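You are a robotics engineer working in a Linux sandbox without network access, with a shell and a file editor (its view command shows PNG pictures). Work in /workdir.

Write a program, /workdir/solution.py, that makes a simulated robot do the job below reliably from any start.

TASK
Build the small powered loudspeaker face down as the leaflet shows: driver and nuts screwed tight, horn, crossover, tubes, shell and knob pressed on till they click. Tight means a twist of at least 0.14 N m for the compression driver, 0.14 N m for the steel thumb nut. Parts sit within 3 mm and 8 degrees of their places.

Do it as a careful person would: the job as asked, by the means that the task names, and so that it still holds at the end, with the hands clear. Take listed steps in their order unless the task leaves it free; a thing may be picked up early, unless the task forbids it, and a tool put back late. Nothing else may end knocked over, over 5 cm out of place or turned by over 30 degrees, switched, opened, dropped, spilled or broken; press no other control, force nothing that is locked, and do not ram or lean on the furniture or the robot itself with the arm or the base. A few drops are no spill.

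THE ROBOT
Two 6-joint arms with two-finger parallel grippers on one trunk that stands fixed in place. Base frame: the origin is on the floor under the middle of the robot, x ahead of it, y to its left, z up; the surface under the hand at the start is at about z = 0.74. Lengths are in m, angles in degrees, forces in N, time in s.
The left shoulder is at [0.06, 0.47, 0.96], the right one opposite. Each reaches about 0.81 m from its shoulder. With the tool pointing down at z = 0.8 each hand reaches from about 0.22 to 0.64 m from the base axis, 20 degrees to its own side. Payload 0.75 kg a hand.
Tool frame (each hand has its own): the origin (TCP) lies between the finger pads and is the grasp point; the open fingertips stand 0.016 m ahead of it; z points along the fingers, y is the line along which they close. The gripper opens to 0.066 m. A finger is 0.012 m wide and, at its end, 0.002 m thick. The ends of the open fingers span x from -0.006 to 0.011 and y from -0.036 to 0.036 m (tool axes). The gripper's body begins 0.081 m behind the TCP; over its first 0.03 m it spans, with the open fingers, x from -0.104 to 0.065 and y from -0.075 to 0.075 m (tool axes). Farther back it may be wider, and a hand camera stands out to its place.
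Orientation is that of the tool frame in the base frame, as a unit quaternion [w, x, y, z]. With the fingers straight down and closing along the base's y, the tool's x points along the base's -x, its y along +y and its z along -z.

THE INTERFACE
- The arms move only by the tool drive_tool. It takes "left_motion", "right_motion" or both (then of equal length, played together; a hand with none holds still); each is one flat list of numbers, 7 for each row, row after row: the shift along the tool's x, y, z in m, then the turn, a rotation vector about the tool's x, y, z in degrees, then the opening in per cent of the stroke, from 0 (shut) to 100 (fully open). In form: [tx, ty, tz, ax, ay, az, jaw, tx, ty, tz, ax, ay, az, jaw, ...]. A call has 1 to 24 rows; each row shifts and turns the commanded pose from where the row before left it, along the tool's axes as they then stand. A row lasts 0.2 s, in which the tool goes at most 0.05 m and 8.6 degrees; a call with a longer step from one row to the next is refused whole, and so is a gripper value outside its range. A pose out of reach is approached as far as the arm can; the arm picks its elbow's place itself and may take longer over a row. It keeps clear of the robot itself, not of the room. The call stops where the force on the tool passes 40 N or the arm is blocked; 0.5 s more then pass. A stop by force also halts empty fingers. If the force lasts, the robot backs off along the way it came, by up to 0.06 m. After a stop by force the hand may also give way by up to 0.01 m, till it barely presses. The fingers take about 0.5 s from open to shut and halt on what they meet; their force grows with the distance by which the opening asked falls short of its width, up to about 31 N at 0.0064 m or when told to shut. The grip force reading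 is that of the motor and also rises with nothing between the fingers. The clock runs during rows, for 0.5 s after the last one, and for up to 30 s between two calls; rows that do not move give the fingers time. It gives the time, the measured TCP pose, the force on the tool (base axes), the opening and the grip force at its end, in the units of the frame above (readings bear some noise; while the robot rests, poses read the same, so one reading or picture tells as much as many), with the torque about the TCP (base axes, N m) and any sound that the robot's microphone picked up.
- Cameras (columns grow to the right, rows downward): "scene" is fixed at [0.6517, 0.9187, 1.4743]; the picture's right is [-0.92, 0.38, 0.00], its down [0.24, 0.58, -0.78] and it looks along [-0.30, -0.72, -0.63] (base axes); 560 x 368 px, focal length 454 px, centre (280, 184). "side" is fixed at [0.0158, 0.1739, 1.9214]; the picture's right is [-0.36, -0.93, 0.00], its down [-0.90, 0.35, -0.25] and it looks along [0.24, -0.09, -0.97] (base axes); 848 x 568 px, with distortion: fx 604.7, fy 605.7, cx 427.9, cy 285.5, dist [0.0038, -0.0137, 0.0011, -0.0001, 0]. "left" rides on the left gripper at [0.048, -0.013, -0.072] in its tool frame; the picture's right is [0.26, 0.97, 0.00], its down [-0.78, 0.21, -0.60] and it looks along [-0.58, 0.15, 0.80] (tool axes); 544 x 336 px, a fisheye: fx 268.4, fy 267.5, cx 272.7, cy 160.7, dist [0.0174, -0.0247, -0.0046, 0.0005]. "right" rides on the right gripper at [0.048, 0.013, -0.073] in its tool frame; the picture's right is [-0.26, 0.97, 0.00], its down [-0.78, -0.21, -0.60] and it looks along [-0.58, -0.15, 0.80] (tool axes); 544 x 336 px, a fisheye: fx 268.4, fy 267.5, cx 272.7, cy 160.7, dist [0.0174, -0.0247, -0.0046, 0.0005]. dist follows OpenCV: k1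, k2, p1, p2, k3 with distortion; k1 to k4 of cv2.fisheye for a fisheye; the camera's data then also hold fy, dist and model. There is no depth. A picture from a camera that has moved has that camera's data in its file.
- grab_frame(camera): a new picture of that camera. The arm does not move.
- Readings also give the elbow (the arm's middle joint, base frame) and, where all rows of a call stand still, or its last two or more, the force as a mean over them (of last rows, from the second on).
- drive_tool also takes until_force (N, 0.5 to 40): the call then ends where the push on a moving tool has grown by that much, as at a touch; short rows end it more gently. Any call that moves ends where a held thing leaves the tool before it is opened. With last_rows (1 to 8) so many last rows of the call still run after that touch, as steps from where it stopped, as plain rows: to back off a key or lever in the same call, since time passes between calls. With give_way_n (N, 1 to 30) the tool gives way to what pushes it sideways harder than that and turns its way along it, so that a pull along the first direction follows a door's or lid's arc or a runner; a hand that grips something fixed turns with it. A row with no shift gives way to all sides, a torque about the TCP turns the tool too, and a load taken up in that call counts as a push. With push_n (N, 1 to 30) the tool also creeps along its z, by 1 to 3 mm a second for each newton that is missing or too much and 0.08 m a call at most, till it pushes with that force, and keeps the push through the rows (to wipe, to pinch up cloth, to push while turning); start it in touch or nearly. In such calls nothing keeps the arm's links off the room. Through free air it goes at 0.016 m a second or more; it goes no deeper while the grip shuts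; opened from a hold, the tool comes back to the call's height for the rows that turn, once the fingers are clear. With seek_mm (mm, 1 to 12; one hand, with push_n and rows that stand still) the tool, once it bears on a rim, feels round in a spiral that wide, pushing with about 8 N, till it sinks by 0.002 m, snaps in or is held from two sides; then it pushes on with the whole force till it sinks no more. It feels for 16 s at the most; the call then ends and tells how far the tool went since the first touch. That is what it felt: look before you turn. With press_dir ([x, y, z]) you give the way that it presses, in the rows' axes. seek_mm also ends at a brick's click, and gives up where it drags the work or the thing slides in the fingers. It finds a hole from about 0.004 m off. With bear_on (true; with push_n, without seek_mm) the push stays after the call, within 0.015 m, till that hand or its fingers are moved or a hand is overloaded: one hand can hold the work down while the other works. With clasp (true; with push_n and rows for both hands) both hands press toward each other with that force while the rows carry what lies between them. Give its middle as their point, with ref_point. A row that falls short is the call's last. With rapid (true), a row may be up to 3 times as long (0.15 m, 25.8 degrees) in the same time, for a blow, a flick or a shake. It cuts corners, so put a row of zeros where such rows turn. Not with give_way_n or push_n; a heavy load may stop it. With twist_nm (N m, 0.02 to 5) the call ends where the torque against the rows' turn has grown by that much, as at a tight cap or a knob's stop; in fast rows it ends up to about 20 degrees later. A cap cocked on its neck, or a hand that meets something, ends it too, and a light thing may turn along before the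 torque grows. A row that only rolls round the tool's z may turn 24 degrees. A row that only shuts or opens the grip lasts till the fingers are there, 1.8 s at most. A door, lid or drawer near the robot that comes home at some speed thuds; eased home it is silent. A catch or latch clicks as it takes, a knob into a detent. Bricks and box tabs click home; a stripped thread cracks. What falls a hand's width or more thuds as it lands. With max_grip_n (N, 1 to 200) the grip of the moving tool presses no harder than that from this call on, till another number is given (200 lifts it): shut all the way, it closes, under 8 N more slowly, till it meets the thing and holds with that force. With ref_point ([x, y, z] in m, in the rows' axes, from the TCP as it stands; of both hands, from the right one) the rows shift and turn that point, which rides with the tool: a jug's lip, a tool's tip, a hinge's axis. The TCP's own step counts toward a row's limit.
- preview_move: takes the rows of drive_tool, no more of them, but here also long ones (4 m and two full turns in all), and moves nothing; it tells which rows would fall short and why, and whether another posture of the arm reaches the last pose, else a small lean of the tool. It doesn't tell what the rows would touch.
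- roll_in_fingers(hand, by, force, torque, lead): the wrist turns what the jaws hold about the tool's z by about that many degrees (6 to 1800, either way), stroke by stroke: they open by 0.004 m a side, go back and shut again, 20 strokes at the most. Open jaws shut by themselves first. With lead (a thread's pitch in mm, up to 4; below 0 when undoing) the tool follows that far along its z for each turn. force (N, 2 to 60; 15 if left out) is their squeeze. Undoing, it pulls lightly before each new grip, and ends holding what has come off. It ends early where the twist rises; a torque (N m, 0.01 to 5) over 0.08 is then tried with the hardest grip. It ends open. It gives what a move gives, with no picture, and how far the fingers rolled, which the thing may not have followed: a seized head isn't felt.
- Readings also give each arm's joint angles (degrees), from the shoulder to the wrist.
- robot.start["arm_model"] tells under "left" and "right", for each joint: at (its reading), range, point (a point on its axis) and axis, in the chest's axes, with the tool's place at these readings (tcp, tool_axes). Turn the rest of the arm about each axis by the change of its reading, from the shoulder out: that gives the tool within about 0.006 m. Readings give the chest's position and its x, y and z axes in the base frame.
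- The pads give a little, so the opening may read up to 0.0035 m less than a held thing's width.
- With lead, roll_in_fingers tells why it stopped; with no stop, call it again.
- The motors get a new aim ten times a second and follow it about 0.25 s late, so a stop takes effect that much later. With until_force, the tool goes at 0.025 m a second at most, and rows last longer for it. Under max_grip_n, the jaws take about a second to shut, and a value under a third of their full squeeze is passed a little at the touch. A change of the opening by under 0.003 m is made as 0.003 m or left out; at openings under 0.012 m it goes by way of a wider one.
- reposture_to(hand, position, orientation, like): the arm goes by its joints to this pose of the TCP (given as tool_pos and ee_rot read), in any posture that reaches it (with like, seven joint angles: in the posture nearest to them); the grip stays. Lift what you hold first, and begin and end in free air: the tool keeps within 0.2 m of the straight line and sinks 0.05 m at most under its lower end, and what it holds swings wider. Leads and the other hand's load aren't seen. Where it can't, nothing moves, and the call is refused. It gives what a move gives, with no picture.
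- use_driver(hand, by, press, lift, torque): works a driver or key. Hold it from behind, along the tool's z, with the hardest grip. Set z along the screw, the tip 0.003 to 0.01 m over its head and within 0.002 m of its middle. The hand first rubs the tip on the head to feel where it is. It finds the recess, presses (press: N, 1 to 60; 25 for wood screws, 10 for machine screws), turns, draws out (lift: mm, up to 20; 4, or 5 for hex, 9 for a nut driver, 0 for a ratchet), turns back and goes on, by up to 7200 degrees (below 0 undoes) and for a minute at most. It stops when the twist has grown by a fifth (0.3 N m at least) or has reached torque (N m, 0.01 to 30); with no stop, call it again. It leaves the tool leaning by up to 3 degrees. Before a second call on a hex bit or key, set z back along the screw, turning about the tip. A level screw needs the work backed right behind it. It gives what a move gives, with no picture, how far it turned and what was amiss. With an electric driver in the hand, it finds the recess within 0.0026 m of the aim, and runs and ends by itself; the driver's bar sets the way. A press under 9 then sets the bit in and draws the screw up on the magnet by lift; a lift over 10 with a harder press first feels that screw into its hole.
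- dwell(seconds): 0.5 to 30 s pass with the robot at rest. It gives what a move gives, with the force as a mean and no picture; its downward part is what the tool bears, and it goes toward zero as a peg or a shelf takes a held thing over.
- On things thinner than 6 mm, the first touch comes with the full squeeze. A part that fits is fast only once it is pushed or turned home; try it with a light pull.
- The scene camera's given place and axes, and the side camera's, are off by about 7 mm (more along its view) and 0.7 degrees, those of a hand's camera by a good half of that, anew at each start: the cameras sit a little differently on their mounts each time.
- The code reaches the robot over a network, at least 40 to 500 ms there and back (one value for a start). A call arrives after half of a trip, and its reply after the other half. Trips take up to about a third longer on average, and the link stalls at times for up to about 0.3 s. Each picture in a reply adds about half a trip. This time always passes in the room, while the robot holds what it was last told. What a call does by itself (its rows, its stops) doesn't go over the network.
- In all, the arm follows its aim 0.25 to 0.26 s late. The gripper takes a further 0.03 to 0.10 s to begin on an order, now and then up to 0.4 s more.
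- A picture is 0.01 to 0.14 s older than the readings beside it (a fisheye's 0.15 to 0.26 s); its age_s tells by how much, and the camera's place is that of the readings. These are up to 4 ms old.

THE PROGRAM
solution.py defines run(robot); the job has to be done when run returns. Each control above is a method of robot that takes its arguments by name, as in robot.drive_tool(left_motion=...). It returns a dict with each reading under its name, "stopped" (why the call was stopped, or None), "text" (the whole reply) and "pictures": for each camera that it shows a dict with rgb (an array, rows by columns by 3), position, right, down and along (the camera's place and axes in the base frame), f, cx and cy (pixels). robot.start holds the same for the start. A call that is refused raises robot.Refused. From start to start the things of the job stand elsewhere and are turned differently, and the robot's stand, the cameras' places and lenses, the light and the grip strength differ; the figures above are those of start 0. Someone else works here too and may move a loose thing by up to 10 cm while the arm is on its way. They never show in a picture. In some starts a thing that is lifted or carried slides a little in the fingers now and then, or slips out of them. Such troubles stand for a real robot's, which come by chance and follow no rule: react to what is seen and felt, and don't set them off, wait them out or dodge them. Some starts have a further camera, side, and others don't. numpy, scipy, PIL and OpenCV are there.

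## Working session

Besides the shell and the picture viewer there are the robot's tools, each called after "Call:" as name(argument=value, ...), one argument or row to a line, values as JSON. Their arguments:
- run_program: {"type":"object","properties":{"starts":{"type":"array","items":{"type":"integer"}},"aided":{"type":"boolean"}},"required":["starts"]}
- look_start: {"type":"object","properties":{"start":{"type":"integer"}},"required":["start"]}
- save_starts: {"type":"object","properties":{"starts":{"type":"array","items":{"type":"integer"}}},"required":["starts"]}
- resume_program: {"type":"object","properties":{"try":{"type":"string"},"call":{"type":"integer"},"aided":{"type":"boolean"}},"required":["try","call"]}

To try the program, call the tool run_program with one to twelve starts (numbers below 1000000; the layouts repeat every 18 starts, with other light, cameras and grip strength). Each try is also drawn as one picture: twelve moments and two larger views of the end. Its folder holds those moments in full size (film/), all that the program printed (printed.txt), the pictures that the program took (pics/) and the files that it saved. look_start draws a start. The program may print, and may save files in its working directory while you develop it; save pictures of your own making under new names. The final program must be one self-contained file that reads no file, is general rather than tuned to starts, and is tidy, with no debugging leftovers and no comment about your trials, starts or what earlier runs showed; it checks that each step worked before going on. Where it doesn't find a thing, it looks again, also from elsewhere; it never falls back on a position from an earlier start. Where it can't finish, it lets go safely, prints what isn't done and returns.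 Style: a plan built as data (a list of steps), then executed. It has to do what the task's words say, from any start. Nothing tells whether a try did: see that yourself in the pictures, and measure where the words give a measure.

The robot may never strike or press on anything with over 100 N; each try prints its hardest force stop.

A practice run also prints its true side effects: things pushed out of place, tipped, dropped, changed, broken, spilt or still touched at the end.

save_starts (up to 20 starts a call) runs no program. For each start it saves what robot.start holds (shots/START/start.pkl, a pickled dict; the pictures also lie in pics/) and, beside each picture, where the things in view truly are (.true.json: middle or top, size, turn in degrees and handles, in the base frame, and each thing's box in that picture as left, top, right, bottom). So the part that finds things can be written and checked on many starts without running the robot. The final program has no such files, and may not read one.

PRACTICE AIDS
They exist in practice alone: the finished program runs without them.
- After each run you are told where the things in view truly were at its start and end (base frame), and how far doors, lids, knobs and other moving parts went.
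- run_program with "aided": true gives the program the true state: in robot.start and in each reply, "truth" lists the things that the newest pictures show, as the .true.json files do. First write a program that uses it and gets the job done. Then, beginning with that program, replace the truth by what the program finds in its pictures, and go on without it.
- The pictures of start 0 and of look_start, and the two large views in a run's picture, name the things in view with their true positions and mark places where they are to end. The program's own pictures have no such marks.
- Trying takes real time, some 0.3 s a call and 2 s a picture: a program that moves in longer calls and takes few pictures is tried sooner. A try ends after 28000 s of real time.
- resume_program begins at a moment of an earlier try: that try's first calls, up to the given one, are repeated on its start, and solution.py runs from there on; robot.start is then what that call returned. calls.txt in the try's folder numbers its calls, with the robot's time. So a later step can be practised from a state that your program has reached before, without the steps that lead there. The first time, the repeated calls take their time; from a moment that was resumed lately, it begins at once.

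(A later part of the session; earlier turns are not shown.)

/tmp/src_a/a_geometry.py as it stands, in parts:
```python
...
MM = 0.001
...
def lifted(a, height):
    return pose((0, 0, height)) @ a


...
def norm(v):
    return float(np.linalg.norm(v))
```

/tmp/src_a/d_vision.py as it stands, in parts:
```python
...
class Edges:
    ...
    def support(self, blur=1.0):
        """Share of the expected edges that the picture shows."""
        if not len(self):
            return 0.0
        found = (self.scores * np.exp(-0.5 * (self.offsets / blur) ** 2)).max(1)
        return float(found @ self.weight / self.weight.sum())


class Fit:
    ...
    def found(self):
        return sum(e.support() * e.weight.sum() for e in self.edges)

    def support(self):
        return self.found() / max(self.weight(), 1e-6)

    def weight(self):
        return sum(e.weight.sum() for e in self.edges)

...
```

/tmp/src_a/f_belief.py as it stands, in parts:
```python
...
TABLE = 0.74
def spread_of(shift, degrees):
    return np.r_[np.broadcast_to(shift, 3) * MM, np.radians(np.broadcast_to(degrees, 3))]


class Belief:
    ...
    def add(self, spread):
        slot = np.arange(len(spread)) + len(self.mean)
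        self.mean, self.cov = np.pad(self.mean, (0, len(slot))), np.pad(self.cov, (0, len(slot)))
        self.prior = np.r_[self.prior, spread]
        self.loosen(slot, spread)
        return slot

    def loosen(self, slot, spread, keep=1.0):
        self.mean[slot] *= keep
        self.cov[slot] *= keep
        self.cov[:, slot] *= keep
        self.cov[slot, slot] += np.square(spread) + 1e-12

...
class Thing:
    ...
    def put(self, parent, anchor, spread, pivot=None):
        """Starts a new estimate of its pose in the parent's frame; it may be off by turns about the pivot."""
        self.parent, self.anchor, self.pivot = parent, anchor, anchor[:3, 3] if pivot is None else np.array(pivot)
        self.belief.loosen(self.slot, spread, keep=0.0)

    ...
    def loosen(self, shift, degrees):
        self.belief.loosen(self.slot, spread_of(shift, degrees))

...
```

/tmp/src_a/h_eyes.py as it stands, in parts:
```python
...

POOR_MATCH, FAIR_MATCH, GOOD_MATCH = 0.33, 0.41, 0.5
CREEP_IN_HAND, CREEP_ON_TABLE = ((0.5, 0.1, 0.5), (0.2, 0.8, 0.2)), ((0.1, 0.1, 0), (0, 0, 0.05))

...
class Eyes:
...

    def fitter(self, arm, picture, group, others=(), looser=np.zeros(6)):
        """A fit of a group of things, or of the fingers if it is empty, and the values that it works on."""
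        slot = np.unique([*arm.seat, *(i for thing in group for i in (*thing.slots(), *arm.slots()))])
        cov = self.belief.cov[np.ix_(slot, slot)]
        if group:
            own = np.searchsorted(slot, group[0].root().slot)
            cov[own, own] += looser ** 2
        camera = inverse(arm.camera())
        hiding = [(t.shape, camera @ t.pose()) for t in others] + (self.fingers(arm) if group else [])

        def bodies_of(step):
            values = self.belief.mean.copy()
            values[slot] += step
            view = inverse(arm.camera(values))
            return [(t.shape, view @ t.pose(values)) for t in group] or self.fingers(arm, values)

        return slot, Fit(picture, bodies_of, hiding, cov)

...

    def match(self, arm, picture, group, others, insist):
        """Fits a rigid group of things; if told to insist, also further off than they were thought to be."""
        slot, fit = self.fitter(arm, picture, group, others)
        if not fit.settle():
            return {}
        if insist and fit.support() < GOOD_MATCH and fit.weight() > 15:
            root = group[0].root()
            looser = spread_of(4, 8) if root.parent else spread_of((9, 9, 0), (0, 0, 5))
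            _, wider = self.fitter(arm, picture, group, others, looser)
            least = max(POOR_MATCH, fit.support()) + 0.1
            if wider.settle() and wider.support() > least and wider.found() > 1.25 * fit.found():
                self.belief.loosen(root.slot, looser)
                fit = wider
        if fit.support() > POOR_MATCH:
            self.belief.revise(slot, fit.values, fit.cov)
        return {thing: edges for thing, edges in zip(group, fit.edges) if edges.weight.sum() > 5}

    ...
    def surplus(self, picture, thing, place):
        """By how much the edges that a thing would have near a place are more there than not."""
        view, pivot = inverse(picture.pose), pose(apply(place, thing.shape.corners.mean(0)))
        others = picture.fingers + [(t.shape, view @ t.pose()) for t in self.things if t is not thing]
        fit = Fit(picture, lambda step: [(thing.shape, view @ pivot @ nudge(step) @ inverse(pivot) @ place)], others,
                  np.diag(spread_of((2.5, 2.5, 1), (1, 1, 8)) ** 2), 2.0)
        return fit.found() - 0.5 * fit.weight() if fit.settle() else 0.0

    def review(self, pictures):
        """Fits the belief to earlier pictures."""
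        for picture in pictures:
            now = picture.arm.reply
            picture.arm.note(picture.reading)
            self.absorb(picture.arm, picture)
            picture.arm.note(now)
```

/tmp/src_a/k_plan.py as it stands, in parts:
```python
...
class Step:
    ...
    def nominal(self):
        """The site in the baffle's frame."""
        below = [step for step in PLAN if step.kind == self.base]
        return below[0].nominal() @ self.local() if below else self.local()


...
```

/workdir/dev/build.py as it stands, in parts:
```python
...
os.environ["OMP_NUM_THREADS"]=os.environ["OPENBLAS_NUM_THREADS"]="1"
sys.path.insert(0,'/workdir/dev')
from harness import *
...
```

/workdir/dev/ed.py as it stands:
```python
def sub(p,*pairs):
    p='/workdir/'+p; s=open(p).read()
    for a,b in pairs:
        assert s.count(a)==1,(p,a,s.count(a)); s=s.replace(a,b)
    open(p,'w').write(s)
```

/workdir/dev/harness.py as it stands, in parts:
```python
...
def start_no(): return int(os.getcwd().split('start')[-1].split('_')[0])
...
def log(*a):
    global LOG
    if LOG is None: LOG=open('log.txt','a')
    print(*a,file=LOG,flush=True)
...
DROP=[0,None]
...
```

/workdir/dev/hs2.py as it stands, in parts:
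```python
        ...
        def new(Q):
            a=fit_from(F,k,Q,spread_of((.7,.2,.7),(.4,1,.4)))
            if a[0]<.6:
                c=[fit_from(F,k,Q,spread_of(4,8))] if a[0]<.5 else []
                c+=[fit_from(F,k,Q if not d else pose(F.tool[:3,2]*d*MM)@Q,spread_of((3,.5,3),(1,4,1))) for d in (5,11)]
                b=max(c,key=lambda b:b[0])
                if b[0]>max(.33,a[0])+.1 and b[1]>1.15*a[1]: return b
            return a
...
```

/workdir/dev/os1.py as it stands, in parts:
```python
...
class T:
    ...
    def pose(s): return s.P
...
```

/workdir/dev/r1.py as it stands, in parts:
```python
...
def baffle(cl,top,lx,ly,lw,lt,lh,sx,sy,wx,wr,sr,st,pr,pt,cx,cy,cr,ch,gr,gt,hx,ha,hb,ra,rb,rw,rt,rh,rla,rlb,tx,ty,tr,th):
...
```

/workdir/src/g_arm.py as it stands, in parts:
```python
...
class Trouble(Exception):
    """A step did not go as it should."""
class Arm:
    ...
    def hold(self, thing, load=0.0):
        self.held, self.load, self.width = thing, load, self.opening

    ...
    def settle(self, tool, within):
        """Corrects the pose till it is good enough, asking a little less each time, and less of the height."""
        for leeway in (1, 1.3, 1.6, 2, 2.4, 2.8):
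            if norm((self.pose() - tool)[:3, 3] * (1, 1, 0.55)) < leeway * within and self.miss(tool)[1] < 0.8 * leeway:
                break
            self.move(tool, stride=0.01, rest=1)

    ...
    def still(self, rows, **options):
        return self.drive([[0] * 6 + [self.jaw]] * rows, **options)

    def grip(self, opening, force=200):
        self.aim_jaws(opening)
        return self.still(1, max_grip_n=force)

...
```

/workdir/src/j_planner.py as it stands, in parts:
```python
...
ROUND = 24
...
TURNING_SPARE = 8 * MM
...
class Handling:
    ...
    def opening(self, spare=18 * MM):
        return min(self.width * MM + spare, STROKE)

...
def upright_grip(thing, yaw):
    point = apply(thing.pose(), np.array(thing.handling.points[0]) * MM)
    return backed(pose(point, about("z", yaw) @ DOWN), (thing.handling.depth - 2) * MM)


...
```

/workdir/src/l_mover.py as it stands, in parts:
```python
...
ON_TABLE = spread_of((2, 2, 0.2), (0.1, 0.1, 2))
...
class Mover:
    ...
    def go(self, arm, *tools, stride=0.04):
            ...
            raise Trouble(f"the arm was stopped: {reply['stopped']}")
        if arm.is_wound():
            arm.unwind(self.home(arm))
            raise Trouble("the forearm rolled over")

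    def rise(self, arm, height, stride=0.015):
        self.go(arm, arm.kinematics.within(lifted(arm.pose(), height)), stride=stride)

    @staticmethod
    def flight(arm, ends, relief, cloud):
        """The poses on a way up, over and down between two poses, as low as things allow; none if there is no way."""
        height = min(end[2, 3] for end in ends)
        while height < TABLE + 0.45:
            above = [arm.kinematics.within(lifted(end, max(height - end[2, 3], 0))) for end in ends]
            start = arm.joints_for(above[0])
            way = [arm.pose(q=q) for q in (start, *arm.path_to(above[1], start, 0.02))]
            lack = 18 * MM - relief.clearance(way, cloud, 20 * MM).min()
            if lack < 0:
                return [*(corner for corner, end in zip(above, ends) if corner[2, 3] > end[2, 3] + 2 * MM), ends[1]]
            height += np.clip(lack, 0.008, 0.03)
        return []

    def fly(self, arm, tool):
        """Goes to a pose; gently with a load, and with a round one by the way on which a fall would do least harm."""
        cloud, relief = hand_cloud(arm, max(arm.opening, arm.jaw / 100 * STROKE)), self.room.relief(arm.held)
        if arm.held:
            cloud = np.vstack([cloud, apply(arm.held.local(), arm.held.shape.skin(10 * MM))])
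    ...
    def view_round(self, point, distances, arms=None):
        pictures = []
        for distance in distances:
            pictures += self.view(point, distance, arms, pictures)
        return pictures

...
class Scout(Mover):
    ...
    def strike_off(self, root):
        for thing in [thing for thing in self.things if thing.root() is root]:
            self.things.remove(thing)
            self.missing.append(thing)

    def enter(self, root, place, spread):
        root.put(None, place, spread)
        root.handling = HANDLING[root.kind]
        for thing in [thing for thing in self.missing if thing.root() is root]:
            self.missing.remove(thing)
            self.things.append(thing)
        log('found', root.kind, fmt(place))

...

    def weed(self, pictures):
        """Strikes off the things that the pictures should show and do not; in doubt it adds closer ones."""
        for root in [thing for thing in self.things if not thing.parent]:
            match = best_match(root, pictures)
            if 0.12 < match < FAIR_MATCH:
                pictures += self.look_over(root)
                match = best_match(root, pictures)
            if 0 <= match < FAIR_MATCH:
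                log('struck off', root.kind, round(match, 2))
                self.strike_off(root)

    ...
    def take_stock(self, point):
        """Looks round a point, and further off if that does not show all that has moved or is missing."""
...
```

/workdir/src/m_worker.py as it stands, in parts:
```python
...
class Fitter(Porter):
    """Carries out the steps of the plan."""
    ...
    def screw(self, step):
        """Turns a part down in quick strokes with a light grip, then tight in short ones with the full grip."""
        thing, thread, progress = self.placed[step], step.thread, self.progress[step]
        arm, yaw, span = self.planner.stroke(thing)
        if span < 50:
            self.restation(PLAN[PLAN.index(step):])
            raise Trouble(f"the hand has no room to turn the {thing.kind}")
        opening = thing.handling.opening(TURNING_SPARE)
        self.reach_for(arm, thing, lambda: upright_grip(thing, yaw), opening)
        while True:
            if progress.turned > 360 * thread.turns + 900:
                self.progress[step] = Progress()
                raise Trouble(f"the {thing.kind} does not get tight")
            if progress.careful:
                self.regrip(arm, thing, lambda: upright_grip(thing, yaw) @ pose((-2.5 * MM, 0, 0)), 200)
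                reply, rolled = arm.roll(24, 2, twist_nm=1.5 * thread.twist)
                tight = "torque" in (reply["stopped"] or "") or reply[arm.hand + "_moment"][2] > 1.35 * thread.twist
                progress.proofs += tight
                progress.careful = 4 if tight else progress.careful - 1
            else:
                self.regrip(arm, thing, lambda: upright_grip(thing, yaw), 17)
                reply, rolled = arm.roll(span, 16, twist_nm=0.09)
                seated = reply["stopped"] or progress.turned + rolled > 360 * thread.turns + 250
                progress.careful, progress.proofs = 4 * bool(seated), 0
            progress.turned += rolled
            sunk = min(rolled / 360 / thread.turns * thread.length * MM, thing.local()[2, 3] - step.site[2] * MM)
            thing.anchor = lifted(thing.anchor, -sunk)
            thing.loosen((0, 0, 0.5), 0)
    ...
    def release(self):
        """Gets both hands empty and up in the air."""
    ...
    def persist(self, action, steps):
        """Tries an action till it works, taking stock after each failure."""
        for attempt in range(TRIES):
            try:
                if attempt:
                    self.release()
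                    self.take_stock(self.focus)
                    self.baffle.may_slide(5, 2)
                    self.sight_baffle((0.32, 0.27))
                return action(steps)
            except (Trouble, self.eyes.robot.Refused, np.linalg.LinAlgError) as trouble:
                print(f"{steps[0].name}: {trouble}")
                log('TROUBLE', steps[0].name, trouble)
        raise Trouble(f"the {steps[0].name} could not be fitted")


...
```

```bash
cd /workdir && cat dev/ed.py && cat > /tmp/e.py <<'E'
import sys; sys.path.insert(0,'/workdir/dev')
from ed import sub
sub('src/h_eyes.py',
('POOR_MATCH, FAIR_MATCH, GOOD_MATCH = 0.33, 0.41, 0.5\n','POOR_MATCH, FAIR_MATCH, GOOD_MATCH, CLEAR_MATCH = 0.33, 0.41, 0.5, 0.65\n'),
('''others=(), looser=np.zeros(6)):''','''others=(), looser=np.zeros(6), moved=np.zeros(6)):'''),
('''        cov = self.belief.cov[np.ix_(slot, slot)]
        if group:
            own = np.searchsorted(slot, group[0].root().slot)
            cov[own, own] += looser ** 2
''','''        mean, cov = self.belief.mean.copy(), self.belief.cov[np.ix_(slot, slot)]
        if group:
            own = np.searchsorted(slot, group[0].root().slot)
            cov[own, own] += looser ** 2
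            mean[slot[own]] += moved
'''),
('''            values = self.belief.mean.copy()
            values[slot] += step
''','''            values = mean.copy()
            values[slot] += step
'''),
('''    def match(self, arm, picture, group, others, insist):
''','''    @staticmethod
    def upsets(arm, root, support):
        """How a thing that shows only so well may have moved or sunk in the fingers: spreads with their shifts."""
        if support < GOOD_MATCH:
            yield spread_of(4, 8) if root.parent else spread_of((9, 9, 0), (0, 0, 5)), np.zeros(6)
        if support < CLEAR_MATCH and root is arm.held and arm.load:
            for sunk in (5 * MM, 11 * MM):
                yield spread_of((3, 0.5, 3), (1, 4, 1)), np.r_[arm.pose()[2, :3] * (-sunk, 0, -sunk), 0, 0, 0]

    def match(self, arm, picture, group, others, insist):
'''),
('''        if insist and fit.support() < GOOD_MATCH and fit.weight() > 15:
            root = group[0].root()
            looser = spread_of(4, 8) if root.parent else spread_of((9, 9, 0), (0, 0, 5))
            _, wider = self.fitter(arm, picture, group, others, looser)
            least = max(POOR_MATCH, fit.support()) + 0.1
            if wider.settle() and wider.support() > least and wider.found() > 1.25 * fit.found():
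                self.belief.loosen(root.slot, looser)
                fit = wider
''','''        root, least, better = group[0].root(), max(POOR_MATCH, fit.support()) + 0.1, []
        for upset in self.upsets(arm, root, fit.support()) if insist and fit.weight() > 15 else ():
            _, wider = self.fitter(arm, picture, group, others, *upset)
            if wider.settle() and wider.support() > least and wider.found() > 1.25 * fit.found():
                better.append((wider, *upset))
        if better:
            log('  upset', root.kind, round(fit.support(), 2), [(round(b[0].support(), 2), round(1e3 * norm(b[2]))) for b in better])
            fit, looser, moved = max(better, key=lambda option: option[0].support())
            self.belief.loosen(root.slot, looser)
            self.belief.mean[root.slot] += moved
'''))
sub('src/l_mover.py',
('''    def weed(self, pictures):
''','''    def look_on_site(self, step):
        """Looks whether a round part that went missing over the site of a step has dropped on to it."""
        site = self.baffle.pose() @ step.nominal()
        for thing in self.missing:
            if thing.kind == step.kind and thing.handling.turns == ROUND and norm((thing.pose() - site)[:2, 3]) < 0.03:
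                pictures = self.view_round(site[:3, 3], (0.21, 0.19, 0.19))
                places = [lifted(site, share * step.rise * MM) for share in (0.3, 0.65, 1)]
                merits = [sum(self.eyes.surplus(picture, thing, place) for picture in pictures) for place in places]
                log('  on site?', thing.kind, np.round(merits))
                if max(merits) > 6:
                    self.enter(thing, places[np.argmax(merits)], spread_of(2, 2))
                    self.eyes.review(pictures)
                return

    def weed(self, pictures):
'''))
sub('src/m_worker.py',
('''                    self.release()
                    self.take_stock(self.focus)
''','''                    self.release()
                    if steps[0] not in self.placed:
                        self.look_on_site(steps[0])
                    self.take_stock(self.focus)
'''),
('''        """Turns a part down in quick strokes with a light grip, then tight in short ones with the full grip."""
''','''        """Turns a part down in quick strokes with a light grip, then tight in short ones with the full grip.

        A short stroke that meets no stop is followed by one that takes the part's ribs at another angle.
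        """
'''),
('''        opening = thing.handling.opening(TURNING_SPARE)
''','''        opening, further = thing.handling.opening(TURNING_SPARE), 0
'''),
('''upright_grip(thing, yaw) @ pose((-2.5 * MM, 0, 0)), 200)''','''upright_grip(thing, yaw - further) @ pose((-2.5 * MM, 0, 0)), 200)'''),
('''                progress.careful = 4 if tight else progress.careful - 1
''','''                progress.careful, further = (4, further) if tight else (progress.careful - 1, (further + 8) % 24)
'''))
E
python3 /tmp/e.py && python3 dev/build.py && cd dev && sed -i 's/b\[1\]>1.15\*a\[1\]/b[1]>1.25*a[1]/; s/if a\[0\]<.6:/if a[0]<.65:/; s/pose(F.tool\[:3,2\]\*d\*MM)/pose(-UP*d*MM)/' hs2.py && python3 hs2.py 031_start142 031_start137 031_start139 | grep -v "moved 0\.[0-2]"
```

```text
def sub(p,*pairs):
    p='/workdir/'+p; s=open(p).read()
    for a,b in pairs:
        assert s.count(a)==1,(p,a,s.count(a)); s=s.replace(a,b)
    open(p,'w').write(s)
2681 lines
031_start142 638 tube low 0.56 -> 0.55 moved 0.8
031_start139 619 tube low 0.57 -> 0.57 moved 0.5
('amplifier', 3) 8 off>2.5mm old 0 new 0 [0.2 0.2]
('amplifier', 6) 8 off>2.5mm old 5 new 0 [4. 0.]
('amplifier', 11) 8 off>2.5mm old 8 new 0 [10.3  0. ]
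('crossover', 3) 4 off>2.5mm old 0 new 0 [0.8 0.8]
('crossover', 6) 4 off>2.5mm old 0 new 0 [0.1 0.1]
('crossover', 11) 4 off>2.5mm old 0 new 0 [0.1 0.1]
('driver', 3) 3 off>2.5mm old 0 new 0 [0.7 0.7]
('driver', 6) 3 off>2.5mm old 0 new 0 [0.1 0.1]
('driver', 11) 3 off>2.5mm old 2 new 0 [4.3 0.1]
('horn', 3) 5 off>2.5mm old 0 new 0 [0.6 0.6]
('horn', 6) 5 off>2.5mm old 0 new 0 [0.1 0. ]
('horn', 11) 5 off>2.5mm old 2 new 0 [0.2 0. ]
('knob', 3) 5 off>2.5mm old 0 new 0 [1.1 1.1]
('knob', 6) 5 off>2.5mm old 0 new 0 [0.1 0.1]
('knob', 11) 5 off>2.5mm old 1 new 0 [0.3 0.2]
('nut', 3) 23 off>2.5mm old 0 new 0 [1.3 1.3]
('nut', 6) 23 off>2.5mm old 0 new 0 [0.3 0.2]
('nut', 11) 23 off>2.5mm old 2 new 1 [0.6 0.1]
('shell', 3) 4 off>2.5mm old 0 new 0 [0.4 0.4]
('shell', 6) 4 off>2.5mm old 3 new 0 [2.6 0.1]
('shell', 11) 4 off>2.5mm old 3 new 0 [2.9 0.1]
('tube', 3) 16 off>2.5mm old 0 new 0 [0.6 0.6]
('tube', 6) 16 off>2.5mm old 3 new 0 [0.2 0.1]
('tube', 11) 16 off>2.5mm old 6 new 0 [1.4 0.1]
('woofer', 3) 10 off>2.5mm old 0 new 0 [0.3 0.3]
('woofer', 6) 10 off>2.5mm old 0 new 0 [0. 0.]
('woofer', 11) 10 off>2.5mm old 5 new 0 [3.3 0. ]
```

```bash
cd /workdir && cat >> dev/harness.py <<'E'
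SITE_DROP=[0,None,set()]
_align=Fitter.align
def align(self,arm,base,site,rise):
    _align(self,arm,base,site,rise)
    if SITE_DROP[0] and arm.held.kind not in SITE_DROP[2]:
        if SITE_DROP[1] is None: SITE_DROP[1]=np.random.default_rng(start_no()+77)
        if SITE_DROP[1].random()<SITE_DROP[0]:
            SITE_DROP[2].add(arm.held.kind); up=SITE_DROP[1].choice([0,.005,.012,.02])
            if up: self.go(arm,lifted(arm.pose(),up),stride=.01)
            log('INJECTED DROP on site',arm.held.kind,up); arm.grip(arm.width+.014); arm.still(2); self.rise(arm,.0,.01) if False else None
            thing=arm.held; thing.put(None,thing.pose(),ON_TABLE); self.focus=np.r_[thing.pose()[:2,3],TABLE]; arm.hold(None); self.strike_off(thing)
            raise Trouble(f"the {thing.kind} slipped out of the fingers (injected)")
Fitter.align=align
E
cat dev/build.py | head -40
```

```text
"""build.py [dev]: write solution.py (self-contained), or the dev wrapper"""
import glob,re,sys,ast,collections
if 'dev' in sys.argv:
    open('/workdir/solution.py','w').write('''import os,sys
os.environ["OMP_NUM_THREADS"]=os.environ["OPENBLAS_NUM_THREADS"]="1"
sys.path.insert(0,'/workdir/dev')
from harness import *
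def run(robot): dev_run(robot)
'''); sys.exit()
parts=[open('/workdir/dev/header.txt').read().rstrip('\n')+'\n']
body='\n\n\n'.join(''.join(l for l in open(f) if not re.match(r'\s*log\(',l)).strip('\n') for f in sorted(glob.glob('/workdir/src/*.py')))
text=parts[0]+'\n'+body+'\n'
open('/workdir/solution.py','w').write(text)
tree=ast.parse(text)
for i,l in enumerate(text.split('\n'),1):
    if len(l)>120: print('long',i,len(l),l.strip()[:50])
words=collections.Counter(re.findall(r'\w+',text))
for n in ast.walk(tree):
    if isinstance(n,(ast.FunctionDef,ast.ClassDef)) and words[n.name]<2 and n.name not in('run','__init__','__len__'): print('unused',n.name)
    if isinstance(n,ast.Name) and isinstance(n.ctx,ast.Store) and words[n.id]<2: print('unused',n.id)
    if isinstance(n,ast.Attribute) and isinstance(n.ctx,ast.Store) and words[n.attr]<2: print('unused attr',n.attr)
    if isinstance(n,ast.FunctionDef):
        loads={m.id for m in ast.walk(n) if isinstance(m,ast.Name) and isinstance(m.ctx,ast.Load)}
        for m in ast.walk(n):
            if isinstance(m,ast.Name) and isinstance(m.ctx,ast.Store) and m.id not in loads and m.id!='_': print('unused local',n.name,m.id)
        for a in n.args.args:
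            if a.arg not in loads and a.arg!='self': print('unused arg',n.name,a.arg)
print(len(text.split('\n')),'lines')
```

```bash
cd /workdir && cp -r src old/src_033 && python3 dev/build.py dev && sed -i 's/^def run(robot): dev_run(robot)/DROP[0]=0.03; SITE_DROP[0]=0.2; LIMIT[0]=2000\ndef run(robot): dev_run(robot)/' solution.py && cat solution.py && rm -rf runs/02[1-3]_start*/fit runs/02[1-3]_start*/pics; cd dev && python3 -c "from harness import *; print('ok')"
```

```text
import os,sys
os.environ["OMP_NUM_THREADS"]=os.environ["OPENBLAS_NUM_THREADS"]="1"
sys.path.insert(0,'/workdir/dev')
from harness import *
DROP[0]=0.03; SITE_DROP[0]=0.2; LIMIT[0]=2000
def run(robot): dev_run(robot)
ok
```

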